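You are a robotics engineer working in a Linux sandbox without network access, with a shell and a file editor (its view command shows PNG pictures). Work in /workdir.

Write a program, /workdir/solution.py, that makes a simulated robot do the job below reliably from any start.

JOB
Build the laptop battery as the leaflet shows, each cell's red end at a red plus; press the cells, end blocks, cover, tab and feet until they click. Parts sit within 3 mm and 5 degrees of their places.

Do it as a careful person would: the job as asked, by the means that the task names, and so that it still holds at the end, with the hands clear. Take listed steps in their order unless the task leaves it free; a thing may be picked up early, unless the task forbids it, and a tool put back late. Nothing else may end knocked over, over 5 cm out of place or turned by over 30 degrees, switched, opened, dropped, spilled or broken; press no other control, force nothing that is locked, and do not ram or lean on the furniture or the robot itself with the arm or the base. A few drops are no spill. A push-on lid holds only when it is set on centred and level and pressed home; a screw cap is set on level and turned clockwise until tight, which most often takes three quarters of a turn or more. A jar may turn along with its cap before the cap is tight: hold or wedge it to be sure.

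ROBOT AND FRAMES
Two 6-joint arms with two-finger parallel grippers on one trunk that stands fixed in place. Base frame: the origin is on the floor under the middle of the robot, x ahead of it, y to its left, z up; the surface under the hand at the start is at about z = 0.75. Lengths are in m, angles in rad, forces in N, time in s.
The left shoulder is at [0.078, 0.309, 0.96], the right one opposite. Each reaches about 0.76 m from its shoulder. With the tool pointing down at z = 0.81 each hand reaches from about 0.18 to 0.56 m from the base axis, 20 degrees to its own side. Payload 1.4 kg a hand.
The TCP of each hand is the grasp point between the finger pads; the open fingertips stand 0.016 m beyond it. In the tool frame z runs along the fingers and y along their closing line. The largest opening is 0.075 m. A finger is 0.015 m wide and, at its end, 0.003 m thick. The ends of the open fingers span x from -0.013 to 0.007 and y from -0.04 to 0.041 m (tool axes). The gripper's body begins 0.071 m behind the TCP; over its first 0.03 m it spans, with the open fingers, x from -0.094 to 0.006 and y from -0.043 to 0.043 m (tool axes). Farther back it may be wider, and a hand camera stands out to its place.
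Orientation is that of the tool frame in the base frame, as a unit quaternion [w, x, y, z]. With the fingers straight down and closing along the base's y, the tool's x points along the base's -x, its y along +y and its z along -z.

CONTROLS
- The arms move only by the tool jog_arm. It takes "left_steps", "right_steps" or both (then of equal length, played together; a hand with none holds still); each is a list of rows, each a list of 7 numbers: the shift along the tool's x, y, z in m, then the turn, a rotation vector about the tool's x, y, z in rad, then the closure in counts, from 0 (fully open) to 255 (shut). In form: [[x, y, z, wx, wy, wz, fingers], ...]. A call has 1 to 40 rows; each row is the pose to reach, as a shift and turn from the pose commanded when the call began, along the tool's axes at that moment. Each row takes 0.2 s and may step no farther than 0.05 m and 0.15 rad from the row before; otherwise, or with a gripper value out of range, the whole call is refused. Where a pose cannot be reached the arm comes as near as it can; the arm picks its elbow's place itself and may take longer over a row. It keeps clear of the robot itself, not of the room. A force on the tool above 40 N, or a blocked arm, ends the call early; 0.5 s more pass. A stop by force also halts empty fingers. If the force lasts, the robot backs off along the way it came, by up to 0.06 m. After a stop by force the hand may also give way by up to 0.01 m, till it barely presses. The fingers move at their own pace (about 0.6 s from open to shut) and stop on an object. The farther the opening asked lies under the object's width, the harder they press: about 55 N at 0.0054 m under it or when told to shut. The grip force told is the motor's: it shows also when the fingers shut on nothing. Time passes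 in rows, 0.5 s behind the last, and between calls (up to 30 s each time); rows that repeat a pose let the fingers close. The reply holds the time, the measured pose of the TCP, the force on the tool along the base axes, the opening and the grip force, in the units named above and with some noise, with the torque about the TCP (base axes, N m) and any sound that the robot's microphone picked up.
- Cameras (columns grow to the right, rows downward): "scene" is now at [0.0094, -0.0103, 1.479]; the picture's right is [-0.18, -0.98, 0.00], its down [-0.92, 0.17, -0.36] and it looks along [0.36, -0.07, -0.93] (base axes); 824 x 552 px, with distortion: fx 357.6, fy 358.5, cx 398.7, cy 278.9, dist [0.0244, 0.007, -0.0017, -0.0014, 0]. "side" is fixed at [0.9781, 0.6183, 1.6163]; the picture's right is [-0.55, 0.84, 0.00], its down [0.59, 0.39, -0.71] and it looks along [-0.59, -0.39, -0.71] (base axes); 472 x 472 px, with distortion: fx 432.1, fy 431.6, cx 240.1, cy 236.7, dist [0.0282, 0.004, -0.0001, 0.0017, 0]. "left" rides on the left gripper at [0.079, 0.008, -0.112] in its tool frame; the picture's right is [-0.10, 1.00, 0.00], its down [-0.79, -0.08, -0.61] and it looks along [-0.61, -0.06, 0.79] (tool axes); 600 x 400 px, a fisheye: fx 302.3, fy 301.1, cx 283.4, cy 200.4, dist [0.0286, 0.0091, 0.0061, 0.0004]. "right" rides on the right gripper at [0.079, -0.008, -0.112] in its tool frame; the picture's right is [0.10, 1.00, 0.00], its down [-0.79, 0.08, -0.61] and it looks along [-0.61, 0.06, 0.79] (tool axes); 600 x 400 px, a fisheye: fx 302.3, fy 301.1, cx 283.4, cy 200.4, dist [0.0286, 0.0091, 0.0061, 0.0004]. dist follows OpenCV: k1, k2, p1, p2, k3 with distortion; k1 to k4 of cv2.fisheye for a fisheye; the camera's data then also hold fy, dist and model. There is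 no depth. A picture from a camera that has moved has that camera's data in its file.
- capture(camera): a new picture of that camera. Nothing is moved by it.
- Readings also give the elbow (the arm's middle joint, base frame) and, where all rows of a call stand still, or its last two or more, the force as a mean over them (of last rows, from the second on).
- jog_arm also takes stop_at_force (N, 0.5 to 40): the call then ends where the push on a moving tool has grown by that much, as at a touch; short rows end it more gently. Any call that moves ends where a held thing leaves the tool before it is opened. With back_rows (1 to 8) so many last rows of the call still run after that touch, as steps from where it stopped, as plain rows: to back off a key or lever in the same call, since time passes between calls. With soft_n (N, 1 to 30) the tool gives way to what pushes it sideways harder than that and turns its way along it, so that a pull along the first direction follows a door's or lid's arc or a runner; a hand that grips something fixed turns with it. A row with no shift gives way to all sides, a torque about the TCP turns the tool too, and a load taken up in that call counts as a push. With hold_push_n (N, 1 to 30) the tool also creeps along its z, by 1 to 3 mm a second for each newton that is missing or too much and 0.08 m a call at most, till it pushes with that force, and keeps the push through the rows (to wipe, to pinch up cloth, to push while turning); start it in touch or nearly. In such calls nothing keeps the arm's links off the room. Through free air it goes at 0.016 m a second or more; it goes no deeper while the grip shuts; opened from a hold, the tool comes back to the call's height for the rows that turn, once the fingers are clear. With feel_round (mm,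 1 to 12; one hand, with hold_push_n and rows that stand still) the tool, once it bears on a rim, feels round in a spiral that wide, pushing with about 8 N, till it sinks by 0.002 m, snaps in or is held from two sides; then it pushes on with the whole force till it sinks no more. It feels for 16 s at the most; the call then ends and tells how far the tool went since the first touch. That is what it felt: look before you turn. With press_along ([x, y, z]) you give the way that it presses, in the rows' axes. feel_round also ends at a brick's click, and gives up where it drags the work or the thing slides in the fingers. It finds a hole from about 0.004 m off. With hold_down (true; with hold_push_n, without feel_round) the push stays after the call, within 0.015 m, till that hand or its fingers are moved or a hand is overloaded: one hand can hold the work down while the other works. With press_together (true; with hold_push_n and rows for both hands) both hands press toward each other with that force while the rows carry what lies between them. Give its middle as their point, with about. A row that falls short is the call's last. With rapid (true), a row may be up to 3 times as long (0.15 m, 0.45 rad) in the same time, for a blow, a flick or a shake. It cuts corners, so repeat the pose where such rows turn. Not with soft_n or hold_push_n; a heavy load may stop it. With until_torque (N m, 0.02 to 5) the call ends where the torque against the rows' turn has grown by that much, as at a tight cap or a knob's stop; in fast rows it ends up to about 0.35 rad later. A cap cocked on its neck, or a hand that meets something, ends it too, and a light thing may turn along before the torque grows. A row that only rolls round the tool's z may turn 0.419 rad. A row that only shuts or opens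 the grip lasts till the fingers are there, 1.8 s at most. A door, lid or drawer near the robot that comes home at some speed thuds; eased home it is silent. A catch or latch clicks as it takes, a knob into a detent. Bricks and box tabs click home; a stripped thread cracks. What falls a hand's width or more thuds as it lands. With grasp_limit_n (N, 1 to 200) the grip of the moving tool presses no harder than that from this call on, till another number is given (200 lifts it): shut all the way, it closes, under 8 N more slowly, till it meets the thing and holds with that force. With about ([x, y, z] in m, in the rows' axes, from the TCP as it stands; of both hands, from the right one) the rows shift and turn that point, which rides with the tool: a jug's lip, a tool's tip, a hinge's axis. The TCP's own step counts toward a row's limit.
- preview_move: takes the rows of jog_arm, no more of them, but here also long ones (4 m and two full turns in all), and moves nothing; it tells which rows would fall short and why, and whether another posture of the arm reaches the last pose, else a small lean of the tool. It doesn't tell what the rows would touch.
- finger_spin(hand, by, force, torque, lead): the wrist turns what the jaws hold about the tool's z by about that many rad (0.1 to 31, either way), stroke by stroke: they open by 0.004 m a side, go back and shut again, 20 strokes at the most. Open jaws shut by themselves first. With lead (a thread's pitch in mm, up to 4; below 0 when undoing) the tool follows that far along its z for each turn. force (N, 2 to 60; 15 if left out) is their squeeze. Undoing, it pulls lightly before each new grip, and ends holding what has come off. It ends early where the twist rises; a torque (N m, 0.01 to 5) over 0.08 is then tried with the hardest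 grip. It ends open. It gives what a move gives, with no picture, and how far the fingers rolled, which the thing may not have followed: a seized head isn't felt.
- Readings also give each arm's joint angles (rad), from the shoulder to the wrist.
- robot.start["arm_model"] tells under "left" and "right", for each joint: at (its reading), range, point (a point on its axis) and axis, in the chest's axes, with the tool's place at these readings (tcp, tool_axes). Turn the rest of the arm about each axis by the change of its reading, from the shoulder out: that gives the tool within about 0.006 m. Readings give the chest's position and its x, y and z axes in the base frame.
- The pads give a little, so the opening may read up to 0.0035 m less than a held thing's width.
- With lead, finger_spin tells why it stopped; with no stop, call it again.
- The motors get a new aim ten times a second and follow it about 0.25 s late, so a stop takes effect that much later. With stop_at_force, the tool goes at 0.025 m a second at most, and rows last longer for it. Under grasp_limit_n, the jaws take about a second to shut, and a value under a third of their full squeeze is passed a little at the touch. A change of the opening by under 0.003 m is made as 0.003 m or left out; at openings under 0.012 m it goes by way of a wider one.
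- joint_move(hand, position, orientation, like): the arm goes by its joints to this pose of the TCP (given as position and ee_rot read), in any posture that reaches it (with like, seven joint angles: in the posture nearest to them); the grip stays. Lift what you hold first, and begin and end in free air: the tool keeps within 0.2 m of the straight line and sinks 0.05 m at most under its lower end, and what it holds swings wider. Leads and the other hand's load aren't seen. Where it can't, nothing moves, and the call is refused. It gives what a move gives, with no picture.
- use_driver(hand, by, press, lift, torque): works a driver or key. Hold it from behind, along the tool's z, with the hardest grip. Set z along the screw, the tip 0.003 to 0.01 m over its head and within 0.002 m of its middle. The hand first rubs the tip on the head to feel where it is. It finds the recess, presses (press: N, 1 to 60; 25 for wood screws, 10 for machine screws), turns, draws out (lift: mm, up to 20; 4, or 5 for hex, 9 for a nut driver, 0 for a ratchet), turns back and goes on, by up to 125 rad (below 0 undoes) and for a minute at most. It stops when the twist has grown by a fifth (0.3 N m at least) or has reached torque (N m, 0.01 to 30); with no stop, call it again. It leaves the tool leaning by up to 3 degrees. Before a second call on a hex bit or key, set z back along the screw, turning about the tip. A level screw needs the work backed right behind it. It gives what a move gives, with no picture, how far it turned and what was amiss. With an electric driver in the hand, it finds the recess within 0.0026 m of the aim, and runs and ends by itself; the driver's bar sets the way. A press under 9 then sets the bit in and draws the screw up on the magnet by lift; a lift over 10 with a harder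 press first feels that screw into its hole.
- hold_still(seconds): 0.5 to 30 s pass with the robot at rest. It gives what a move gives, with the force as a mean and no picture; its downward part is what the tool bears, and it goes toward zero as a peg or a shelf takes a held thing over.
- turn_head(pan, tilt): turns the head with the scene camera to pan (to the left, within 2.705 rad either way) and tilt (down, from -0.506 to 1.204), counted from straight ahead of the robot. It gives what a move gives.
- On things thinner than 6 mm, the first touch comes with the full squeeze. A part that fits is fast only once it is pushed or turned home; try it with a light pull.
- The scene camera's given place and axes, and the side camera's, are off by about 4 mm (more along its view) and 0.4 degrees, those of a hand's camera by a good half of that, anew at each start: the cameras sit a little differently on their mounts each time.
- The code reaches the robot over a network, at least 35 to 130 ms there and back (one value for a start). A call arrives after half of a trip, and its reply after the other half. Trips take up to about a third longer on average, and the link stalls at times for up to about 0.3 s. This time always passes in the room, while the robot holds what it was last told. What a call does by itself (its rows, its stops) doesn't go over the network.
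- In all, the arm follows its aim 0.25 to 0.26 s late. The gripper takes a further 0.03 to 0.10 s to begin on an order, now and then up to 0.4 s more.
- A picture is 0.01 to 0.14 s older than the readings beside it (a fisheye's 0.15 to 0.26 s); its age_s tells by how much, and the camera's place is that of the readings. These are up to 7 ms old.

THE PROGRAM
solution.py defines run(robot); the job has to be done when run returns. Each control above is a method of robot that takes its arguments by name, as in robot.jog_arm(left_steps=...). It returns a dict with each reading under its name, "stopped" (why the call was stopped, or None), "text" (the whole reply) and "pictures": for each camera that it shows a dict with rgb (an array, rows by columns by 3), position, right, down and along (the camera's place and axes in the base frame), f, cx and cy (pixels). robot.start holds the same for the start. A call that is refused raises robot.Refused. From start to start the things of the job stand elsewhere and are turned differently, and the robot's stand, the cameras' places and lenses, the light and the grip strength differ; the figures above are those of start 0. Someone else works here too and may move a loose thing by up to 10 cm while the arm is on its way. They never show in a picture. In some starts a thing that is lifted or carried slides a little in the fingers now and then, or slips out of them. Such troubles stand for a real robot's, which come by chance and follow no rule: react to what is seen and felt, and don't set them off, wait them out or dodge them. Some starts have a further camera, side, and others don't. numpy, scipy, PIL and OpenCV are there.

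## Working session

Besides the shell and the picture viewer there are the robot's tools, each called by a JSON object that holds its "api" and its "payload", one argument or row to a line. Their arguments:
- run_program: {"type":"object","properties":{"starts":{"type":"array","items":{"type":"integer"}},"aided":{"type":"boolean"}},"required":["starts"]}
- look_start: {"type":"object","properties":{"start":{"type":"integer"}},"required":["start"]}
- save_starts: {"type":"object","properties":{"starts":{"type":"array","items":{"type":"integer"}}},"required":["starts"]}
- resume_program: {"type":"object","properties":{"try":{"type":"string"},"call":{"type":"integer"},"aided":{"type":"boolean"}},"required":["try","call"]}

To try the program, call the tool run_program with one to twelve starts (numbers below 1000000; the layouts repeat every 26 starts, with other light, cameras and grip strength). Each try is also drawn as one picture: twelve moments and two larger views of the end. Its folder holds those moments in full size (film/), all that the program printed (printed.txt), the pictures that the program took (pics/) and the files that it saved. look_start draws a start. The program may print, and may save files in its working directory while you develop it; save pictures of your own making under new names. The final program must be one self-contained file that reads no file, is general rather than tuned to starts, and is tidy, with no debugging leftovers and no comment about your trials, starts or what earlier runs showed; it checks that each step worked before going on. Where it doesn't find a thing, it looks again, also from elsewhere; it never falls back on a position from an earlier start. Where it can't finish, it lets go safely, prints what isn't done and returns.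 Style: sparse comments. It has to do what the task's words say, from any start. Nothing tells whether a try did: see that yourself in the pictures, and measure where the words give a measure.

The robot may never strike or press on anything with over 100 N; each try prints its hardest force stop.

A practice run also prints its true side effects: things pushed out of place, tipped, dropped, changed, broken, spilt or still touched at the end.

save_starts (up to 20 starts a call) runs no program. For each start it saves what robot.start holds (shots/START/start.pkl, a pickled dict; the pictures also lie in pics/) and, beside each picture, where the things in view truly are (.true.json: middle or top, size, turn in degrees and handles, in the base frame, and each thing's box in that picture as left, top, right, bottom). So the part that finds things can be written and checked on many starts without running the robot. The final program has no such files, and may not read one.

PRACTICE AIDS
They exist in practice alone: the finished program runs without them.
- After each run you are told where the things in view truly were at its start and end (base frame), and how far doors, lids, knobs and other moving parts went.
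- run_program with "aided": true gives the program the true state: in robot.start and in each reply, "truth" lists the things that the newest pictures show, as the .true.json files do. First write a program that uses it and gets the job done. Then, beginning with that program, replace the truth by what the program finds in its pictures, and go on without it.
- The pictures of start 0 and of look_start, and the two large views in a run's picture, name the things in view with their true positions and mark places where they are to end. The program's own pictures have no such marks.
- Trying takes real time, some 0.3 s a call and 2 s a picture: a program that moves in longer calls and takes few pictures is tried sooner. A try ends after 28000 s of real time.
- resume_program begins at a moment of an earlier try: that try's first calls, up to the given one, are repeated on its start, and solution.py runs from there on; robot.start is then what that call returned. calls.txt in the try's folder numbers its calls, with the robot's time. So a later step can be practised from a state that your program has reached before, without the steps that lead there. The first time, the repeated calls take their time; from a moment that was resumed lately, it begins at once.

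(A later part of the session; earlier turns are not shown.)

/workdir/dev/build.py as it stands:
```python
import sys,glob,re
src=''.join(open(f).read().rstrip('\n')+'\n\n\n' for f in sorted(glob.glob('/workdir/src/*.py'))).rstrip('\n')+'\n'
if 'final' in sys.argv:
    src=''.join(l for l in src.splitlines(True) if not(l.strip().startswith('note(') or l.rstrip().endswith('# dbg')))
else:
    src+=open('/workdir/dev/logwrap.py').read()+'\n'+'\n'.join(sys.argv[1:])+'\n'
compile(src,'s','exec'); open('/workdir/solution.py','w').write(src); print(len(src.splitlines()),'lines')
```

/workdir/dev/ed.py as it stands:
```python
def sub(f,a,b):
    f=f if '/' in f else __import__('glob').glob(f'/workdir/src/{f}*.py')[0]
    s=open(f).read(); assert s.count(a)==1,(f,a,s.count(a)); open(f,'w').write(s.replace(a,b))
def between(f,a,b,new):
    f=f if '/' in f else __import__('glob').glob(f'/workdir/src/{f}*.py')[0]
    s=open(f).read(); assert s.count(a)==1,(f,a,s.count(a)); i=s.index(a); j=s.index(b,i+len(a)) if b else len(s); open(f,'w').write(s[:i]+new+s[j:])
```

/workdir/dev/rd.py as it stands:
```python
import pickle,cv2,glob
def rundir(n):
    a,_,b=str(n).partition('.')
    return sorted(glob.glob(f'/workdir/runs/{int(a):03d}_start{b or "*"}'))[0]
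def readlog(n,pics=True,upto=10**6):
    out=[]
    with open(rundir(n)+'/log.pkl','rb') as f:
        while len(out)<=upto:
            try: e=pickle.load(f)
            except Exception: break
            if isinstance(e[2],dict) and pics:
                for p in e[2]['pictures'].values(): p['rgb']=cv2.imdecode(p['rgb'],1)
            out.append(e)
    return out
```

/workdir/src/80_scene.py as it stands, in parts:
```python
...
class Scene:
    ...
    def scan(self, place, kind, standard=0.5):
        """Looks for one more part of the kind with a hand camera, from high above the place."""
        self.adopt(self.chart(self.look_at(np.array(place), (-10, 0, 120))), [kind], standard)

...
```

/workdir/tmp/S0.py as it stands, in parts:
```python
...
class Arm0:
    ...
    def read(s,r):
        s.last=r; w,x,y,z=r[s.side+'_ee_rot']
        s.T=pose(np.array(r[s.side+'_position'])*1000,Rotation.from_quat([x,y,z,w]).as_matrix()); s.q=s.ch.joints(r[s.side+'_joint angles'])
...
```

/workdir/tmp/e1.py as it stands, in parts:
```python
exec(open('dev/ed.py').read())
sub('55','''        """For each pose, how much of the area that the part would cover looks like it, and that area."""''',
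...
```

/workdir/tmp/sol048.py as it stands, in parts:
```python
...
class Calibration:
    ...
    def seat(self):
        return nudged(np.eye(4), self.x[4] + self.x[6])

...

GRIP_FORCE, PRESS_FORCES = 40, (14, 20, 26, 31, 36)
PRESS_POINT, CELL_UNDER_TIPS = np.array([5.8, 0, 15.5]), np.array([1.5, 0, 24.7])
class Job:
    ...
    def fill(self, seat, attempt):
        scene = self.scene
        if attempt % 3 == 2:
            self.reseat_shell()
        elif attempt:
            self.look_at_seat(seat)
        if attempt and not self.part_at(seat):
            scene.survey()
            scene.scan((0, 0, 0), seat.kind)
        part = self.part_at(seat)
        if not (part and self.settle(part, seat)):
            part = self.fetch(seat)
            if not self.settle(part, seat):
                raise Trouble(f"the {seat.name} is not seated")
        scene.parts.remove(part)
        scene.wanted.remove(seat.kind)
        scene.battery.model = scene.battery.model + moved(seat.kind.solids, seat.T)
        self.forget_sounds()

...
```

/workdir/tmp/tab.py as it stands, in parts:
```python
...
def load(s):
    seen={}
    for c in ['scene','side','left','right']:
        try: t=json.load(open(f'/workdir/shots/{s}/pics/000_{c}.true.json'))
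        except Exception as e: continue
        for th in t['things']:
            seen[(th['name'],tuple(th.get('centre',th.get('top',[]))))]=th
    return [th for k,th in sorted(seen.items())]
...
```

```bash
cd /workdir && cat src/55_find.py; cat dev/d.sh; ls runs | tail -14
```

```text
# ---------------------------------------------------------------- finding the parts

GLARE, EDGE_WORTH = 50.0, 4.0


def find_mat(view):
    """The work frame in the base frame, roughly, from the mat's blue rectangle."""
    grid = np.stack([*np.meshgrid(np.arange(-750, 750, 5), np.arange(-450, 450, 5)), np.zeros((180, 300))], -1)
    found = []
    for yaw in np.arange(-135, -44, 2) * DEG:
        frame = pose((500, 0, MAT_HEIGHT), EZ * yaw)
        rgb, seen = view.sample(view.project(apply(frame, grid)))
        blue = np.clip((rgb[..., 2] - rgb[..., 0]) / (rgb.mean(2) + 40), 0, 0.25) * seen
        inner, outer = (cv2.boxFilter(blue, -1, size, normalize=False) for size in ((129, 43), (141, 55)))
        score = 2 * inner - outer
        found.append((score.max(), frame @ pose(grid.reshape(-1, 3)[score.argmax()] - EY * np.mean(MAT_Y))))
    return max(found, key=lambda item: item[0])[1]


def mismatch(tones, expected, light_slack, fading=0.0):
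    """How unlike the expected tones are; gloss and blur may fade a colour by the given share."""
    miss, hue = (tones - expected) * np.float32([1 / light_slack, 10, 18]), expected * np.float32([0, 10, 18]) * fading
    strength = np.sum(hue ** 2, -1)
    colour_miss = np.sum(miss[..., 1:] ** 2, -1) - np.sum(miss * hue, -1) ** 2 / (1 + 1.07 * strength)
    return np.log1p((miss[..., 0] ** 2 + colour_miss / (1 + 0.07 * strength)) / 2)


def creases(rgb):
    """The structure tensor (xx, xy, yy), scaled to about one on the crest of each clear edge."""
    gx, gy = (cv2.Sobel(rgb, -1, *order, scale=1 / 8) for order in ((1, 0), (0, 1)))
    tensor = np.stack([np.mean(product, 2) for product in (gx * gx, 2 * gx * gy, gy * gy)], -1)
    crest = cv2.dilate(tensor[..., 0] + tensor[..., 2], np.ones((5, 5), np.uint8))
    return tensor / (crest + (0.5 + 0.02 * rgb.mean(2)) ** 2)[..., None]


def on_bench(points):
    """Whether a part can lie there: on the table and not among the laptops or under the leaflet."""
    flat = points.reshape(-1, 3) * (1, 1, 0)
    free = np.min([solid.distance(flat) for solid in CLUTTER], 0) > 3
    return (free & (flat[:, 0] < TABLE_RIGHT) & (flat[:, 1] > TABLE_FRONT) & (flat[:, 1] < 185)).reshape(points.shape[:-1])


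def resting(size, R, xy, tipped):
    """Poses of a box, turned by R and put down at xy: on the mat, on the table, or tipped over the mat's edge."""
    half = np.abs(R) @ size / 2
    beyond = xy @ OUTWARD[:, :2].T - MAT_EDGES
    out, beyond = OUTWARD[beyond.argmax(1)], beyond.max(1)
    reach = np.sum(np.abs(out) * half, 1)
    angle = np.arcsin(-TABLE / np.maximum(beyond + reach, -TABLE))
    stable = (beyond + half[:, 2] * np.tan(angle) > -1) & (half[:, 2] * np.tan(angle) < reach + 1) & (beyond < reach)
    corners = (np.array([*itertools.product(MAT_X, MAT_Y)]) - xy[:, None]) @ R[:, :2]
    apart = np.any(np.maximum(corners.min(1), -corners.max(1)) > size / 2 - 2, 1)
    tipped = stable & ~apart & (tipped | ((beyond > 1) & (beyond < reach - 2)))
    tip = Rotation.from_rotvec(np.cross(EZ, out) * (angle * tipped)[:, None])
    arm = beyond[:, None] * out + half * EZ
    T = np.tile(np.eye(4), (len(R), 1, 1))
    T[:, :3, :3] = tip.as_matrix() @ R
    T[:, :3, 3] = np.c_[xy, TABLE * (~tipped & (beyond > 1))] - beyond[:, None] * out + tip.apply(arm)
    return T


class Chart:
    """A picture laid out on the mat's plane, with how unlike the bare bench each millimetre of it looks."""
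    GRID = np.stack([*np.meshgrid(np.arange(-440, 450), np.arange(-215, 215)), np.zeros((430, 890))], -1)
    ORIGIN = GRID[0, 0, :2]
    ON_MAT = np.all(GRID @ OUTWARD.T < MAT_EDGES, -1)
    ON_PAPER = np.all((GRID > (340, 85, -1)) & (GRID < (405, 200, 1)), -1)
    BEHIND, PAPER_STRIPS = GRID[:, 0, 1] > MAT_Y[1] - 2, (np.s_[287:355, 372:430], np.s_[295:, 765:857])

    def __init__(self, view):
        self.view, self.eye, self.close, self.familiar = view, view.eye.copy(), view.eye[2] < 400, []
        rgb, self.seen = view.sample(view.project(self.GRID))
        for known, colour in ((self.ON_MAT & (rgb[..., 2] > 1.2 * rgb[..., 0]), MAT), (self.ON_PAPER, PAPER_WHITE)):
            if np.sum(known & self.seen) > 300:
                rgb *= colour / np.median(rgb[known & self.seen], 0)
                break
        self.tones, self.creases = tone(rgb), creases(rgb)
        self.strange = np.minimum(*(mismatch(self.tones, tone(np.float32(colour)), 0.6) for colour in (MAT, WOOD)))
        self.even_light(self.seen & (self.strange < 0.6))
        rows = self.tones[self.BEHIND]
        usual = ndimage.median_filter(rows[:, ::5], size=(1, 21, 1)).repeat(5, 1)
        usual = np.clip(usual, np.float32([0, -0.6, -0.03]), np.float32([9, 0.55, 0.16]))
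        for region, expected in [(self.BEHIND, usual)] + [(strip, np.median(self.tones[strip], 0)) for strip in self.PAPER_STRIPS]:
            self.strange[region] = np.minimum(self.strange[region], mismatch(self.tones[region], expected, 0.25))
        self.strange, self.clear = np.minimum(self.strange, 2.3), self.seen

    def even_light(self, bare):
        excess = (self.tones[..., 0] - tone(np.float32(MAT))[0]) * bare
        self.tones[..., 0] -= cv2.blur(excess, (121, 121)) / (cv2.blur(np.float32(bare), (121, 121)) + 0.02)

    def pixels(self, points):
        sight = points - self.eye
        return self.eye[:2] - self.ORIGIN + sight[..., :2] * (self.eye[2] / np.maximum(-sight[..., 2:], 1))

    def explain(self, solids):
        """Lets what looks like these solids count as familiar."""
        self.familiar, corners = solids, self.pixels(np.vstack([solid.corners for solid in solids]))
        (left, top), (right, bottom) = np.int32(np.maximum([corners.min(0) - 3, corners.max(0) + 4], 0))
        grid, tones, strange = (values[top:bottom, left:right] for values in (self.GRID, self.tones, self.strange))
        expected = tone(np.float32(cast(solids, self.eye, unit(grid.reshape(-1, 3) - self.eye))[1].reshape(grid.shape)))
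        for shift in itertools.product((-2, 0, 2), repeat=2):
            np.fmin(strange, mismatch(tones, np.roll(expected, shift, (0, 1)), 0.3, 0.3), out=strange)

    def leave_out(self, solids):
        clear = np.uint8(self.seen)
        for solid in solids:
            cv2.fillConvexPoly(clear, cv2.convexHull(np.int32(self.pixels(solid.corners).round())), 0)
        self.clear = cv2.erode(clear, np.ones((5, 5), np.uint8), borderValue=0) > 0

    def spots(self, kind):
        """The places with the most of the kind's colour."""
        looks = tone(np.float32([0.8 * kind.colour, 0.9 * kind.colour + GLARE]))
        unlike = np.minimum(*(mismatch(self.tones[::2, ::2], look, 0.3, 0.3) for look in looks))
        gain = np.clip(self.strange[::2, ::2] - unlike, -0.1, 2) * self.clear[::2, ::2]
        gain = cv2.GaussianBlur(gain, (0, 0), np.sqrt(kind.size[0] * kind.size[1]) / 8)
        peaks = (gain > 0.05) & (gain == ndimage.maximum_filter(gain, 13))
        places = self.GRID[::2, ::2][peaks][np.argsort(-gain[peaks])]
        places += (self.eye - places) * 5 / self.eye[2]
        return list(places[on_bench(places)])

    def cells(self, points):
        """The index into the chart of where the points show."""
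        return tuple(np.int32(np.clip(self.pixels(points).round(), 0, np.array(self.seen.shape[::-1]) - 1)).T[::-1])

    def marking(self, kind, T):
        """How clearly the kind's marks show where the pose puts them, from 0 to 1, and the area that tells."""
        points, normals = apply(T, kind.points), kind.normals @ T[:3, :3].T
        area = np.maximum(normals @ unit(self.eye - T[:3, 3]) - 0.2, 0) * kind.areas * self.seen[self.cells(points)]
        plain, marked = (area > 0) & ~kind.marked, (area > 0) & kind.marked
        if not marked.any() or not plain.any():
            return 0.0, 0.0
        bare = tone(kind.colour * shade(normals))
        odd = self.tones[self.cells(points)] - bare
        alike = plain & (np.max(normals @ normals[marked].T, 1) > 0.9)
        odd, expected = (odd - np.median(odd[alike if alike.any() else plain], 0))[marked], (tone(kind.colours * shade(normals)) - bare)[marked]
        return np.average(np.sum(odd * expected, 1) / np.sum(expected ** 2, 1), weights=area[marked]), area[marked].sum()

    def colour_evidence(self, kind, poses, visible=True):
        """For each pose, how much of the area that the part would cover looks like it, lit or in the hand's shadow, and that area."""
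        R, shifts = poses[:, :3, :3].transpose(0, 2, 1), poses[:, None, :3, 3]
        normals, sight = kind.normals @ R, unit(self.eye - shifts)
        area = np.sum(normals * sight, -1) * kind.areas * visible / (1 - shifts[..., 2] / self.eye[2]) ** 2
        glare = GLARE * np.sum(normals * unit(sight - self.view.T[:3, 2]), -1, keepdims=True) ** 16
        trial, point = np.nonzero(area > 0)
        at = self.cells((kind.points @ R + shifts)[trial, point])
        expected = tone(np.float32(0.95 * kind.colours[point] * shade(normals[trial, point]) + glare[trial, point]))
        area, tones, scores = area[trial, point] * self.clear[at], self.tones[at], []
        for shadow in (0, 0.55) if self.close and kind is not GAUGE else (0,):
            gain = np.clip(self.strange[at] - mismatch(tones, expected - np.float32([shadow, 0, 0]), 0.2, 0.3), -2, 2.5) / 2
            scores.append(np.bincount(trial, (gain - shadow / 15) * area, len(poses)))
        return np.max(scores, 0), np.bincount(trial, area, len(poses))

    def evidence(self, kind, poses, visible=True):
        score, area = self.colour_evidence(kind, poses, visible)
        return score + (self.edge_evidence(kind.hull, poses) if self.close and kind is not CELL else 0), area

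    def shows(self, kind, T, visible=True):
        (colour,), (area,) = self.colour_evidence(kind, T[None], visible)
        area = max(area, np.sum(kind.areas * visible) / 20 + kind.areas.sum() / 20)
        return colour > 0.1 * area and self.evidence(kind, T[None], visible)[0][0] > 0.3 * area

    def edge_evidence(self, hull, poses):
        R, shifts = poses[:, :3, :3], poses[:, None, :3, 3]
        facing = ((self.eye - shifts) @ R)[:, 0] @ hull.normals.T + hull.offsets
        trial, edge = np.nonzero(facing[:, hull.edges[:, 2:]].max(2) > 0.08 * norm(self.eye - shifts))
        ends = self.pixels(hull.corners @ R.transpose(0, 2, 1) + shifts)[trial[:, None], hull.edges[edge, :2]]
        along = ends[:, 1] - ends[:, 0]
        pixels = np.float32(ends[:, :1] + np.linspace(0.07, 0.93, 8)[:, None] * along[:, None])
        x, y = unit(along).T
        response = np.sum(cv2.remap(self.creases, pixels, None, cv2.INTER_LINEAR) * np.c_[y * y, -x * y, x * x][:, None], 2)
        clear = cv2.remap(np.uint8(self.clear), pixels, None, cv2.INTER_NEAREST)
        return np.bincount(trial, EDGE_WORTH * norm(along) * np.mean((response - 0.25) * clear, 1), len(poses))


def search_resting(kind, charts, guess, face, tipped):
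    """The best pose at rest near the guess with that axis upright, by annealing."""
    rng, count = np.random.default_rng(0), 330
    lying = pose(turn=np.cross(np.eye(3)[face], EZ) * np.pi / 2)[:3, :3]
    scale = np.array([kind.size.max() / 6 + 2] * 2 + [0.6])
    state = np.c_[guess[:2, 3] + scale[:2] * rng.standard_normal((count, 2)), rng.uniform(0, 2 * np.pi, count)]
    long = np.argmax(kind.size)
    state[:30] = np.r_[guess[:2, 3], np.arctan2(guess[1, long], guess[0, long]) - long * np.pi / 2] + rng.normal(0, (2, 2, 0.03), (30, 3))
    for heat in np.geomspace(0.6, 0.02, 12):
        poses = resting(kind.size, Rotation.from_rotvec(state[:, 2:] * EZ).as_matrix() @ lying, state[:, :2], tipped)
        score, area = np.mean([chart.evidence(kind, poses) for chart in charts], 0)
        order = np.argsort(-score - 1e5 * on_bench(poses[:, :3, 3]))
        fresh = state[order[rng.integers(16, size=110)]] + heat * scale * rng.standard_normal((110, 3))
        fresh[:25, 2] += np.pi
        state = np.r_[state[order[:10]], fresh]
    return Fit(poses[order[0]], None, score[order[0]], area[order[0]] + 1)


def relief(solids):
    """How high the solids stand over each millimetre of a chart."""
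    heights = np.full(Chart.ON_MAT.shape, TABLE, np.float32)
    for solid in solids:
        under = cv2.fillConvexPoly(np.zeros(heights.shape, np.uint8), cv2.convexHull(np.int32((solid.corners[:, :2] - Chart.ORIGIN).round())), 1) > 0
        up = solid.normals[:, 2] > 0.1
        faces = -(Chart.GRID[under] @ solid.normals[up].T + solid.offsets[up]) / solid.normals[up, 2]
        heights[under] = np.maximum(heights[under], faces.min(1))
    return cv2.erode(heights, np.ones((3, 3), np.uint8))


def search_propped(kind, charts, start, heights):
    """The best pose near the start for a part that lies on other things. Each guess sinks onto them along the line of sight."""
    rng, poses = np.random.default_rng(0), start[None]
    for heat in np.geomspace(1, 0.03, 18):
        steps = heat * rng.standard_normal((120, 6)) * (7, 7, 0, 0.35, 0.35, 0.35) * rng.uniform(0.2, 1, (120, 1))
        poses = np.array([*poses, *(nudged(poses[rng.integers(len(poses))], step) for step in steps)])
        sight = poses[:, :3, 3] - charts[-1].eye
        for way in (sight / sight[:, 2:], EZ):
            points = np.vstack([kind.points, kind.hull.corners]) @ poses[:, :3, :3].transpose(0, 2, 1) + poses[:, None, :3, 3]
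            gaps = points[..., 2] - cv2.remap(heights, np.float32(points[..., :2] - Chart.ORIGIN), None, cv2.INTER_NEAREST, borderValue=TABLE)
            poses[:, :3, 3] -= way * gaps.min(1, keepdims=True)
        score, area = np.mean([chart.evidence(kind, poses) for chart in charts], 0)
        order = np.argsort(area * (poses[:, 2, 3] - poses[:, 2, 3].min()) / 100 - score)[:12]
        poses = poses[order]
    return Fit(poses[0], None, score[order[0]], area[order[0]] + 1)


def locate(kind, charts, guess):
    """The best of the ways in which the part can lie."""
    faces = [2] if kind in (CELL, COVER) else [2, np.argmin(kind.size[:2])]
    at_edge = abs(np.max(OUTWARD @ guess[:3, 3] - MAT_EDGES)) < kind.size.max() / 2
    return max((search_resting(kind, charts, guess, face, tipped) for face in faces for tipped in {False, at_edge}), key=lambda fit: fit.score)


def claim(kind, chart, place):
    """The pose of a part that shows at the place: on the bench, or on a familiar thing in the line of sight."""
    fit, sight = locate(kind, [chart], pose(place)), unit(place - chart.eye)
    depth = cast(chart.familiar, chart.eye, sight[None])[0][0]
    if np.isinf(depth):
        return fit
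    return search_propped(kind, [chart], pose(chart.eye + depth * sight, fit.T[:3, :3]), relief(chart.familiar))


def right_way_up(part, T):
    """The pose or its flip: whichever the marks bear out, else the one whose top faces as presumed."""
    def marking(T):
        strength, area = np.array([chart.marking(part.kind, T) for chart in part.charts] + [(0.15 + 0.01 * T[:3, 2] @ part.top, 1.0)]).T
        return np.average(strength, weights=area)
    return max((T, T @ turned(EX, np.pi)), key=marking)


def find_parts(chart, wanted, known, doubted, standards):
    """(kind, pose) of as many of the wanted kinds as show, by ever lower standards; of two claims on a place the stronger wins."""
    wanted, found = list(wanted), []
    for least in standards:
        chart.leave_out(known + [kind.hull.moved(T) for kind, T in found])
        spare = 4 if chart.close else 1 + (least < 0.2)
        claims = [(kind, claim(kind, chart, place)) for kind in dict.fromkeys(wanted)
                  if not (kind is FOOT and GAUGE in wanted and least > 0.2)
                  for place in [p for p in chart.spots(kind) if not doubted(kind, p)][:wanted.count(kind) + spare]]
        for kind, fit in sorted(claims, key=lambda item: -item[1].score):
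            taken = clearance(apply(fit.T, 0.6 * kind.points), [other.hull.moved(T) for other, T in found]) < 0
            if kind in wanted and not (taken or doubted(kind, fit.T[:3, 3])) and fit.score > least * max(fit.count, kind.areas.sum() / 5):
                wanted.remove(kind)
                found.append((kind, fit.T))
    return found
#!/bin/bash
# d.sh run start from to [exclude-regex]
awk -v a=$3 -v b=$4 '$1>=a && $1<=b' /workdir/runs/$(printf %03d $1)_start$2/dbg.txt | grep -Ev "${5:-^$}" | sed 's/-0\.0/0/g; s/\.0\b//g' | cut -c1-150
047_start134
047_start136
048_start117
048_start118
048_start119
048_start120
048_start121
048_start124
048_start128
048_start129
048_start134
048_start149
048_start153
048_start160
```

```bash
cd /workdir && python3 - <<'E'
exec(open('dev/ed.py').read())
sub('90',"scene.scan((0, 0, 0), seat.kind)","scene.scan((0, 0, 0), seat.kind, 0.35)")
E
grep -n "TROUBLE" runs/048_start119/dbg.txt | cut -c1-160; grep -n -i "force" runs/048_start119/calls.txt | head; for s in 117 118 120 134 153; do echo $s; grep TROUBLE runs/048_start$s/dbg.txt | cut -c1-160; done
```

```text
207:214 TROUBLE the left arm stopped short: stopped in row 19 (left hand): the held thing left the tool; the commanded pose is now the measured one 
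295:306 TROUBLE the board is not seated 
342:350 TROUBLE the grasp of the cutout failed 
117
248 TROUBLE something is in the way of the left hand 
118
120
196 TROUBLE the left arm stopped short: stopped in row 9 (left hand): the held thing left the tool; the commanded pose is now the measured one 
134
121 TROUBLE the left arm stopped short: stopped in row 5 (left hand): the held thing left the tool; the commanded pose is now the measured one 
357 TROUBLE the cover is not seated 
153
25 TROUBLE the gauge is not under the fingers 
```

```bash
cd /workdir && dev/d.sh 48 119 205 360 "look [lr]|shell|landed" | head -120; ls runs/048_start119; tail -5 runs/048_start119/printed.txt
```

```text
207 width 16.80 18.00 16.00 
208 hold 0.49/145 [-0.3 -0.1 -0.1 0 -0.4 -0.1] 16.80 
212 hold 0.17/136 [-0.3 0.8 0.2 0.1 -2 0.5] 15.70 
212 hold 0.33/143 [2.7 0.3 3.7 0.1 -0.4 0.5] 15.70 
214 TROUBLE the left arm stopped short: stopped in row 19 (left hand): the held thing left the tool; the commanded pose is now the measured one 
221 head view 0.51 
221 found cover [-0.5 -98.3 6.6 0 0 0.2] TRUE [-0.2 -98.5 8] y0 t0
221 found cell [-182.5 -99.3 9 0 0 -179.4] TRUE [-181.8 -98.6 9] y-180 t2
221 found tab [236.5 -138.7 5 0 0 176.9] TRUE [237.3 -136.9 5] y-1 t0
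221 found foot [310.8 -144.7 5.5 0 0 -5.2] TRUE [311.6 -143.8 5] y-180 t0
221 found foot [101.3 -169 -4.5 0 0 173.7] TRUE [101.5 -169.2 -5] y-6 t0
221 found cutout [69.8 72 -0.1 130.3 2.6 176.9] TRUE [68.5 74.5 -6] y4 t90
221 found board [254.9 8.7 4.5 90 0 -179.9] TRUE [252.5 0.2 9] y177 t0
224 found cell [-0.5 -18.2 16.9 2.8 -8.8 -0.9] TRUE [-1.1 -18.2 16] y0 t14
226 in seat 0.52 0.52 [-1.1 -1 6 -0.1 -7.2 1.1] [-1.9 -18.5 18 -0.2 -7.2 1.1] TRUE [-1.1 -18.2 16] y0 t14
228 touch [0.3 -0.3 -0.4 0.1 0.1 -0.1] [9.2 -20.1 44.6 -180 10 -90] 
229 press 14 [-0.6 0.7 0 -0.1 0.3 -0.1] [] 
230 press 20 [-0.7 1 0.1 -0.2 0.3 -0.2] [] 
231 press 26 [-0.5 0.8 0.1 -0.1 0.1 0] [] 
234 ===== cell 6 
237 measure cell 0.84 True [-182.2 -97.8 9 0 0 -179.9] TRUE [-181.8 -98.6 9] y-180 t2
237 refine cell 0.69/163 True [-182 -98.1 8.8 0 -0.6 -179.9] TRUE [-181.8 -98.6 9] y-180 t2
237 plan left 2.44 True take [-179.6 -95.4 21.7 167.5 16.3 -3.3] leave [65.9 -18.9 32.1 173.8 15.9 178.2] 
240 refine cell 0.52/211 True [-182 -98.3 8.8 0 0.3 -179.9] TRUE [-181.8 -98.6 9] y-180 t2
243 width 16.80 18.00 10.00 
244 hold 0.52/139 [-0.2 0.1 -0.1 0 0 0.1] 16.80 
248 hold 0.44/141 [0 0 0 0 -0.2 0.1] 16.80 
248 hold 0.44/141 [0 0.1 -0.1 0 -0.1 0.2] 16.80 
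250 read [0.1 -0.1 -0.2 -0.5 -0.2 -0.1] 
251 hold 0.35/122 [0.1 -0.1 -0.1 0 0.1 0] 16.80 
251 hold 0.37/117 [1.2 0.1 -1.7 0 0.8 0.2] 16.80 
251 eased in [1 1] [0.3 0 -0.3 -0.7 -0.2 0] [] [68.4 -17.3 18.7 5.3 -0.2 -0.1] TRUE [67.8 -17.7 19] y0 t9
251 tips 14.76 
256 in seat 0.47 0.47 [-0.2 0.8 7.1 0 0.4 0.3] [68.1 -16.6 19.1 0 0.4 0.2] TRUE [67.8 -17.7 19] y0 t9
258 touch [-1.8 -2.7 -4 -0.6 0.3 -0.3] [68.3 -25.3 43.4 -180 22 -90] 
259 press 14 [-0.2 -1.3 -6.9 -0.8 0.4 -0.2] ['heard: snap'] 
260 ===== board 
265 measure board 0.84 True [253 0.3 9 0 0 177.1] TRUE [252.5 0.2 9] y177 t0
265 refine board 0.61/668 True [253.1 0.7 8.9 -2.1 -0.1 176.9] TRUE [252.5 0.2 9] y177 t0
265 plan right 4.92 False take [261.4 -1.2 20.4 -170.5 31.7 1.9] leave [175.8 -62.3 20.6 -180 32 -120] 
268 refine board 0.72/355 True [252.9 0.3 8.8 -1.6 -0.1 176.5] TRUE [252.5 0.2 9] y177 t0
271 width 8.10 9.00 10.00 
272 hold 0.56/201 [-1.4 -0.2 0 -0.3 -0.3 -0.1] 8.10 
276 hold 0.58/203 [-0.2 0.1 0.2 0 -0.1 0.1] 8.10 
276 hold 0.60/207 [-0.7 0.1 1 0.1 -0.3 0.1] 8.10 
276 hold 0.59/203 [-0.8 0.2 1.1 0.1 -0.3 0.1] 8.10 
277 set down [-0.8 -2.9 -0.2 -0.6 -0.1 0.4] 
282 measure board 0.91 True [162.7 -86.5 9 0 0 -119.6] TRUE [178.2 -59.6 9] y60 t0
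282 refine board 0.57/575 True [162.9 -85.7 8.9 -1.6 0 -119.7] TRUE [178.2 -59.6 9] y60 t0
284 measure board 1.05 True [177.9 -59.7 9 0 0 -119.3] TRUE [178.2 -59.6 9] y60 t0
284 refine board 0.62/563 True [177.8 -59.5 8.9 -1.4 0.2 -119.7] TRUE [178.2 -59.6 9] y60 t0
284 plan left 1.44 True take [175.6 -64.5 28.2 178.2 36.2 -120.8] leave [-36 0.1 34.3 -180 36 180] 
289 refine board 0.48/501 True [177.8 -59.5 8.8 -0.9 0.1 -119.5] TRUE [178.2 -59.6 9] y60 t0
292 width 7.50 9.00 16.00 
293 hold 0.42/324 [-0.4 0.2 0.2 0.6 -0.3 -0.4] 7.50 
298 hold 0.44/311 [0 0 0.1 0.2 0 -0.2] 7.50 
298 hold 0.43/323 [-1.4 -0.2 2.1 0.2 -0.7 -0.5] 7.50 
298 hold 0.55/289 [-1.2 -0.3 1.8 0.8 -0.6 -0.7] 7.50 
300 read [-1 0.8 0.8 0.1 0.1 0.3] 
301 hold 0.33/269 [-0.1 -0.2 0.1 0 3 0] 7.50 
301 hold 0.30/287 [1.1 -0.2 -1.4 0.1 3.7 0] 7.50 
301 hold 0.34/269 [0.5 -0.4 -0.4 0.3 3.5 0] 7.50 
301 eased in [1 1] [-1.6 0.1 0.8 0.1 3.3 0.4] [] [-32.5 0.2 15.8 -0.1 -3.3 -179.7] TRUE [-35.9 0.1 17] y0 t5
301 tips 19.99 
306 in seat 0.62 0.63 [-2.8 2.4 1.2 1.4 1.5 -1.7] [-33.7 2.6 13.3 -1.3 -1.5 178.2] TRUE [-35.9 0.1 17] y0 t4
306 TROUBLE the board is not seated 
310 in seat 0.61 0.62 [-3.1 2.2 1.7 1.3 1.8 -1.6] [-34 2.4 13.7 -1.3 -1.8 178.2] TRUE [-35.9 0.1 17] y0 t4
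312 measure board 0.74 True [-34.6 0.5 16.3 -0.7 4 -0.3] TRUE [-35.9 0.1 17] y0 t4
312 refine board 0.67/595 True [-35.3 0.8 16.4 1.6 4 -0.5] TRUE [-35.9 0.1 17] y0 t4
314 measure board 0.69 True [-35.4 0.5 16.7 1.6 4.4 0] TRUE [-35.9 0.1 17] y0 t4
314 refine board 0.61/521 True [-35.4 0.8 16.5 1.8 4.6 -0.2] TRUE [-35.9 0.1 17] y0 t4
314 plan left 0.94 True take [-53.5 0.3 37.7 178.2 7.4 179.4] leave [-50.6 0.2 34.7 -180 12 179.9] 
316 refine board 0.62/358 True [-35.3 0.9 16.6 1.6 4.4 -0.2] TRUE [-35.9 0.1 17] y0 t4
319 width 7.80 9.00 10.00 
320 hold 0.49/236 [0.1 0 -0.2 0.3 0 0.4] 7.80 
325 hold 0.58/237 [0 0 0 0.1 0 -0.2] 7.80 
325 hold 0.58/234 [-0.3 -0.1 0.5 0.1 -0.2 -0.2] 7.80 
325 hold 0.60/225 [-0.4 -0.1 0.5 0.3 -0.2 -0.3] 7.80 
327 read [0.7 -0.4 -0.3 0.1 -0.1 -0.1] 
328 hold 0.57/222 [0.1 0 0.1 0 0.7 0.2] 7.80 
328 hold 0.56/221 [0 -0.1 0.4 0 0.7 0.2] 7.80 
328 hold 0.57/211 [-0.1 -0.1 0.5 -0.1 0.7 0.2] 7.80 
328 eased in [1 1] [0.7 0.5 -0.5 0.2 0.6 -0.3] [] [-30.1 0.5 14.4 0.2 0.6 -0.4] TRUE [-29.8 -0.3 14] y0 t1
328 tips 18.93 
333 in seat 0.72 0.71 [0.8 -0.2 -0.2 0.1 -0.2 0.2] [-30 -0.2 11.8 0 -0.3 0.1] TRUE [-29.8 -0.3 12] y0 t0
333 ===== cutout 
335 measure cutout 0.66 True [66.7 74.3 -0.6 122.7 2.8 175.7] TRUE [68.5 74.5 -6] y4 t90
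335 refine cutout 0.41/122 True [66.1 74.5 -0.7 122.8 3.5 177.4] TRUE [68.5 74.5 -6] y4 t90
337 measure cutout 0.65 True [68.1 75.1 -1.2 122.8 -0.6 -179.1] TRUE [68.5 74.5 -6] y4 t90
337 refine cutout 0.47/102 True [68.2 75.2 -1.2 123 -0.2 -178.3] TRUE [68.5 74.5 -6] y4 t90
337 plan left 17.05 False take [67.5 69.1 15.6 -174.3 30.7 -82.1] leave [170.9 -115 23 180 41.8 180] 
340 refine cutout 0.60/74 True [68.9 75.5 -1.1 123.1 -0.1 -176.8] TRUE [68.5 74.5 -6] y4 t90
347 width 0.00 30.00 10.00 
350 TROUBLE the grasp of the cutout failed 
356 head view 0.56 
356 found cover [0.1 -98.4 6.6 0 0 0.1] TRUE [-0.2 -98.5 8] y0 t0
356 found tab [236.4 -139.1 5 0 0 176.6] TRUE [237.3 -136.9 5] y-1 t0
356 found foot [310.6 -144.5 5.5 0 0 -8.2] TRUE [310.7 -143.5 5] y-180 t0
356 found foot [101.4 -169.1 -4.5 0 0 173.2] TRUE [101.5 -169.2 -5] y-6 t0
calls.txt
dbg.txt
film
film.png
log.pkl
pics
printed.txt
solution.py
vposes.pkl
Trouble: the left arm stopped short: stopped in row 19 (left hand): the held thing left the tool; the commanded pose is now the measured one
Trouble: the board is not seated
Trouble: the grasp of the cutout failed
The battery is built.
calls 550 sim s 1022 MB 193 real s 1138 cpu s 111
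```

```bash
cd /workdir && grep -n "scan((0, 0, 0)" src/90_job.py; python3 - <<'E'
import pickle,re
L=pickle.load(open('runs/048_start119/log.pkl','rb'))
print(type(L),len(L)); e=L[5]; print(type(e), e.keys() if isinstance(e,dict) else [type(x) for x in e])
E
sed -n 212,216p runs/048_start119/calls.txt | cut -c1-200; cat dev/calls.py
```

```text
291:            scene.scan((0, 0, 0), seat.kind, 0.35)
<class 'tuple'> 3
212 379.2 s capture
213 381.2 s jog_arm
214 385.7 s jog_arm
215 386.7 s jog_arm
216 387.6 s joint_move
# usage: calls.py run a b   -> short list of calls
import sys; sys.path+=['/workdir/dev']
from rd import readlog
import numpy as np
L=readlog(sys.argv[1],False)
for n in range(int(sys.argv[2]),min(len(L),int(sys.argv[3])+1)):
    name,kw,r=L[n]
    if isinstance(r,str) or 'time_s' not in r: print(n,name,r if isinstance(r,str) else ''); continue
    side='left' if 'left_steps' in kw or kw.get('hand')=='left' or kw.get('camera')=='left' else 'right'
    rows=kw.get(side+'_steps',[])
    print(n,name[:7],side[0],len(rows),'t',r['time_s'],'p',(np.array(r[side+'_position'])*1000).round(1),'F',r[side+'_ft_force'],'w',round(r[side+'_grip_width']*1000,1),'g',r[side+'_gripper_force'],r['stopped'] or '',*[l for l in r['text'].splitlines() if l.startswith('heard') or 'reach' in l])Traceback (most recent call last):
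  File "<stdin>", line 3, in <module>
IndexError: tuple index out of range
```

```bash
cd /workdir && python3 - <<'E'
import sys; sys.path+=['/workdir/dev']
from rd import readlog
import numpy as np
for s in (119,118,120,153):
    L=readlog(f'48.{s}',False)
    for n,(name,kw,r) in enumerate(L):
        if isinstance(r,dict) and r.get('stopped'):
            print(s,n,name,r['stopped'][:170])
E
python3 dev/calls.py 48.119 213 215;python3 dev/calls.py 48.119 341 350
```

```text
119 214 jog_arm stopped in row 19 (left hand): the held thing left the tool; the commanded pose is now the measured one
119 232 jog_arm stopped in row 7 (left hand): the force on the tool passed its limit at 65 N (the readings are from after the stop); the commanded pose is now the measured one
118 197 jog_arm stopped in row 6 (left hand): the force on the tool passed its limit at 40 N (the readings are from after the stop); the commanded pose is now the measured one
120 99 jog_arm stopped in row 7 (left hand): the force on the tool passed its limit at 40 N (the readings are from after the stop); the commanded pose is now the measured one
120 196 jog_arm stopped in row 9 (left hand): the held thing left the tool; the commanded pose is now the measured one
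153 198 jog_arm stopped in row 6 (left hand): the force on the tool passed its limit at 40 N (the readings are from after the stop); the commanded pose is now the measured one
213 jog_arm l 5 t 381.2 p [504.4 106.1 809.4] F [10.2, -5.3, -2.1] w 15.7 g 41.1 
214 jog_arm l 20 t 385.7 p [506.5 111.1 802.6] F [6.2, -3.4, 1.8] w 0.0 g 0.1 stopped in row 19 (left hand): the held thing left the tool; the commanded pose is now the measured one
215 jog_arm l 2 t 386.7 p [502.1 112.4 812.8] F [1.0, -1.4, -2.4] w 0.0 g 0.1 
341 jog_arm l 8 t 636.5 p [613.7  55.1 779.6] F [-10.2, 5.6, 1.5] w 40.0 g 0.2 
342 jog_arm l 3 t 637.8 p [616.4  58.5 793.3] F [-0.1, 0.1, -3.5] w 40.0 g 0.0 
343 jog_arm l 6 t 639.7 p [609.4  56.9 776.4] F [-3.6, 2.1, 2.2] w 40.0 g 0.1 
344 jog_arm l 3 t 641.2 p [609.8  56.7 790.6] F [8.7, -2.6, -3.4] w 40.0 g 0.0 
345 jog_arm l 5 t 642.8 p [610.7  56.5 778.3] F [-0.9, 1.3, 3.2] w 40.0 g 0.0 
346 jog_arm l 1 t 643.7 p [611.2  57.  778.4] F [-6.2, 4.1, -1.1] w 40.0 g 0.1 
347 jog_arm l 2 t 645.7 p [612.5  56.9 780.3] F [2.6, -1.4, -0.5] w 0.0 g 30.1 
348 jog_arm l 1 t 646.6 p [612.7  57.3 780.3] F [8.0, -3.3, -0.9] w 0.0 g 29.6 
349 jog_arm l 2 t 647.8 p [614.7  55.7 781.9] F [4.8, -2.1, -0.8] w 40.0 g 0.0 
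350 jog_arm l 4 t 649.3 p [613.7  59.6 808.3] F [0.8, -1.2, -3.2] w 40.0 g 0.1 
```

```bash
cd /workdir && python3 dev/calls.py 48.119 227 235; python3 dev/calls.py 48.118 193 198; python3 dev/calls.py 48.120 95 100;python3 dev/calls.py 48.153 194 199; dev/d.sh 48 119 226 236; for r in 047 048 044; do grep -h " press " runs/${r}_start*/dbg.txt | grep snap | awk '{print $3}' ; done | sort | uniq -c
```

```text
227 jog_arm l 4 t 420.5 p [509.7  93.9 821.4] F [-7.6, 4.5, 0.3] w 26.1 g 0.1 
228 jog_arm l 7 t 422.5 p [509.5  93.1 805.3] F [-2.5, 1.6, 5.3] w 26.1 g 0.1 
229 jog_arm l 10 t 425.2 p [510.   93.3 805.3] F [-11.1, 5.5, 4.3] w 25.8 g 0.0 
230 jog_arm l 10 t 427.8 p [510.2  93.5 805.4] F [-6.1, 4.3, 4.4] w 25.8 g 0.0 
231 jog_arm l 11 t 430.8 p [510.1  93.3 805.4] F [0.4, 1.9, 6.2] w 25.8 g 0.1 
232 jog_arm l 11 t 432.7 p [511.2  98.8 797.4] F [5.2, -2.6, 5.7] w 25.8 g 0.1 stopped in row 7 (left hand): the force on the tool passed its limit at 65 N (the readings are from after the stop); the commanded pose is now the measured one heard: snap
233 jog_arm l 2 t 433.7 p [504.6 101.8 805.3] F [-2.4, 0.9, -1.9] w 26.1 g 0.1 
234 joint_m l 0 t 434.6 p [503.9 101.8 804.9] F [-3.3, 1.9, 0.1] w 26.1 g 0.0 
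235 jog_arm l 1 t 436.0 p [502.9  99.4 817.1] F [1.6, 0.2, -3.4] w 74.5 g 0.2 
193 jog_arm l 4 t 359.9 p [465.8   2.4 822. ] F [-9.2, 6.9, -0.7] w 74.9 g 0.0 
194 capture 
195 jog_arm l 4 t 362.3 p [472.1   3.9 820.6] F [-9.8, 6.1, 0.2] w 28.6 g 0.0 
196 jog_arm l 7 t 364.3 p [471.6   2.5 801. ] F [2.2, -3.9, 7.0] w 25.7 g 0.3 
197 jog_arm l 9 t 366.0 p [471.4   1.9 796. ] F [0.2, -0.3, 2.1] w 25.7 g 0.1 stopped in row 6 (left hand): the force on the tool passed its limit at 40 N (the readings are from after the stop); the commanded pose is now the measured one heard: snap
198 jog_arm l 2 t 367.0 p [465.8   6.5 805.3] F [-1.0, 0.2, -4.1] w 25.7 g 0.0 
95 jog_arm l 4 t 182.0 p [439.8   4.3 826.2] F [-9.1, 7.7, -0.2] w 75.0 g 0.0 
96 capture 
97 jog_arm l 4 t 184.3 p [439.9   5.5 821.1] F [-6.8, 4.0, 0.3] w 33.0 g 0.1 
98 jog_arm l 7 t 186.3 p [442.9   7.4 803.8] F [-4.9, 2.7, 5.1] w 26.1 g 0.9 
99 jog_arm l 9 t 188.2 p [442.4   6.3 798.4] F [0.5, -0.4, 1.8] w 26.0 g 0.0 stopped in row 7 (left hand): the force on the tool passed its limit at 40 N (the readings are from after the stop); the commanded pose is now the measured one heard: snap
100 jog_arm l 2 t 189.1 p [436.5  11.7 808.3] F [-0.8, 0.1, -3.0] w 26.0 g 0.2 
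194 jog_arm l 6 t 340.4 p [559.8  28.6 815.3] F [-8.9, 7.7, -0.2] w 74.9 g 0.1 
195 capture 
196 jog_arm l 4 t 342.8 p [572.5  29.8 814.2] F [-6.9, 3.6, 1.0] w 27.7 g 0.1 
197 jog_arm l 7 t 344.7 p [572.1  32.1 796. ] F [-5.2, 0.6, 5.8] w 27.7 g 0.2 
198 jog_arm l 10 t 346.4 p [570.4  31.  788.4] F [-1.2, 0.0, 2.2] w 27.5 g 0.1 stopped in row 6 (left hand): the force on the tool passed its limit at 40 N (the readings are from after the stop); the commanded pose is now the measured one heard: snap
199 jog_arm l 2 t 347.3 p [562.4  35.9 791.8] F [-0.2, -0.4, -4.6] w 27.7 g 0.1 
226 look l 0.75/322 0.76/934 [-0.4 0.2 0 0 0 0] 
226 shell 0.74/465 0.76/1335 [-0.8 -0.2 -0.2 -0.2 -0.1 -0.1] 
226 in seat 0.52 0.52 [-1.1 -1 6 -0.1 -7.2 1.1] [-1.9 -18.5 18 -0.2 -7.2 1.1] TRUE [-1.1 -18.2 16] y0 t14
228 touch [0.3 -0.3 -0.4 0.1 0.1 -0.1] [9.2 -20.1 44.6 -180 10 -90] 
229 press 14 [-0.6 0.7 0 -0.1 0.3 -0.1] [] 
230 press 20 [-0.7 1 0.1 -0.2 0.3 -0.2] [] 
231 press 26 [-0.5 0.8 0.1 -0.1 0.1 0] [] 
234 ===== cell 6 
    399 14
     11 20
```

```bash
cd /workdir && python3 - <<'E'
exec(open('dev/ed.py').read())
sub('90',"(14, 20, 26, 31, 36)","(14, 20, 26, 31)")
E
dev/d.sh 48 134 335 385 "look [lr]|shell|landed|hold" | head -60; dev/d.sh 48 117 232 262 "look [lr]|shell|hold" | head -40
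```

```text
335 measure cover 0.93 True [1 -97.7 6.6 0 0 0.1] TRUE [-0.2 -98.7 8] y0 t0
335 refine cover 0.77/1050 True [0.1 -98 6.6 0 0.1 0.1] TRUE [-0.2 -98.7 8] y0 t0
335 plan left 1.15 True take [-5.3 -98 20.3 180 35.9 -179.9] leave [-5.8 -0.2 32.6 180 36 179.8] 
341 refine cover 0.79/776 True [0.7 -98.2 6.6 0 -0.1 -0.1] TRUE [-0.2 -98.7 8] y0 t0
344 width 58.40 59.00 16.00 
351 read [1.8 0.7 0 0.2 0.1 0] 
352 eased in [1 1] [1.8 0.5 0.2 0.1 0 -0.1] [] [1.3 0.2 19.1 0.1 0 -0.3] TRUE [1.7 -0.2 20] y-1 t0
352 tips 15.66 
357 in seat 0.68 0.68 [2 0.1 1.6 -0.2 0.1 -0.2] [1.4 0.1 18.9 -0.2 0.1 -0.3] TRUE [1.7 -0.2 20] y-1 t0
357 TROUBLE the cover is not seated 
361 in seat 0.68 0.68 [1.8 0.1 1.1 -0.1 0.2 -0.2] [1.2 0 18.5 -0.1 0.2 -0.3] TRUE [1.7 -0.2 20] y-1 t0
363 touch [1.3 -1.1 -0.2 -0.1 -0.2 -0.2] [0.2 -1.1 41.6 -180 26 -132.6] 
364 press 14 [0.1 -0.1 -0.4 0 0.4 -0.1] ['heard: snap'] 
365 ===== left foot 
367 measure foot -0.15 False [-191.5 -40.4 5.5 0 0 -90.2] TRUE [62.3 81.5 -2] y-4 t90
372 measure foot 1.12 True [372.9 42.8 -4.5 0 0 -52.4] TRUE [373.5 40 -5] y-57 t0
372 refine foot 0.61/120 True [372.7 42.8 -4.7 -1.2 -0.7 -53.3] TRUE [373.5 40 -5] y-57 t0
372 plan right 4.91 True take [368.1 38 8.9 172.8 42.6 -148.3] leave [-82.9 -6.7 44.4 180 44 -90.1] 
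375 refine foot 0.52/91 True [373.2 42.3 -4.9 -1.1 -0.5 -54.9] TRUE [373.5 40 -5] y-57 t0
384 width 15.20 16.00 10.00 
232 ===== cell 6 
234 measure cell 0.62 True [-359.9 54.6 -1 0 0 -107.9] TRUE [-358.4 50 -1] y-111 t11
234 refine cell 0.66/113 True [-359.1 52.4 -1.4 -0.1 -0.5 -108.7] TRUE [-358.4 50 -1] y-111 t11
234 plan left 17.07 False take [-350.2 51.3 11.1 141.7 22.1 -125.7] leave [-180.6 -97.8 24.3 180 28 180] 
240 refine cell 0.43/100 True [-358.8 53.6 -1.3 -0.1 -0.6 -111] TRUE [-358.4 50 -1] y-111 t11
241 landed [3 0 1.1 0 -0.2 -0.2] 
243 landed [3 -0.8 1.1 0 -0.2 -0.3] 
245 landed [2.6 2.3 2.6 0.6 -0.2 -0.2] 
247 landed [4.7 0.9 1.9 0.4 -0.1 -0.1] 
248 TROUBLE something is in the way of the left hand 
257 head view 0.55 
257 found cover [82.9 -120.2 6.6 0 0 166.9] TRUE [82.7 -119.4 8] y167 t0
257 found foot [404.8 -105.4 -2 17.8 -90 0] TRUE [371.8 -129.7 -5] y87 t0
257 found tab [286.5 -106.4 5 0 0 92.9] TRUE [287.4 -105.4 5] y-86 t0
257 found cutout [290.6 -167.6 -1 0 0 74.7] TRUE [291.2 -166.3 -1] y73 t0
257 found board [391.6 -44.4 -5.5 90 0 -80.8] TRUE [336.4 -0.4 -1] y91 t0
257 found foot [410.3 -7.8 -2 13.1 -90 0] TRUE [371.8 -129.7 -5] y87 t0
262 measure cell 0.61 True [-358.3 52.2 -1 0 0 -106.6] TRUE [-357.9 48 -1] y-111 t11
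262 refine cell 0.65/123 True [-357.9 50.6 -1.2 0 -0.7 -108.1] TRUE [-357.9 48 -1] y-111 t11
```

```bash
cd /workdir && python3 dev/build.py && python3 -c "import ast;ast.parse(open('solution.py').read())" && cp solution.py tmp/sol049.py && df -h /workdir | tail -1 && du -sh runs
```

```text
2151 lines
/dev/vda        252G   17G   65G  21% /
15G	runs
```

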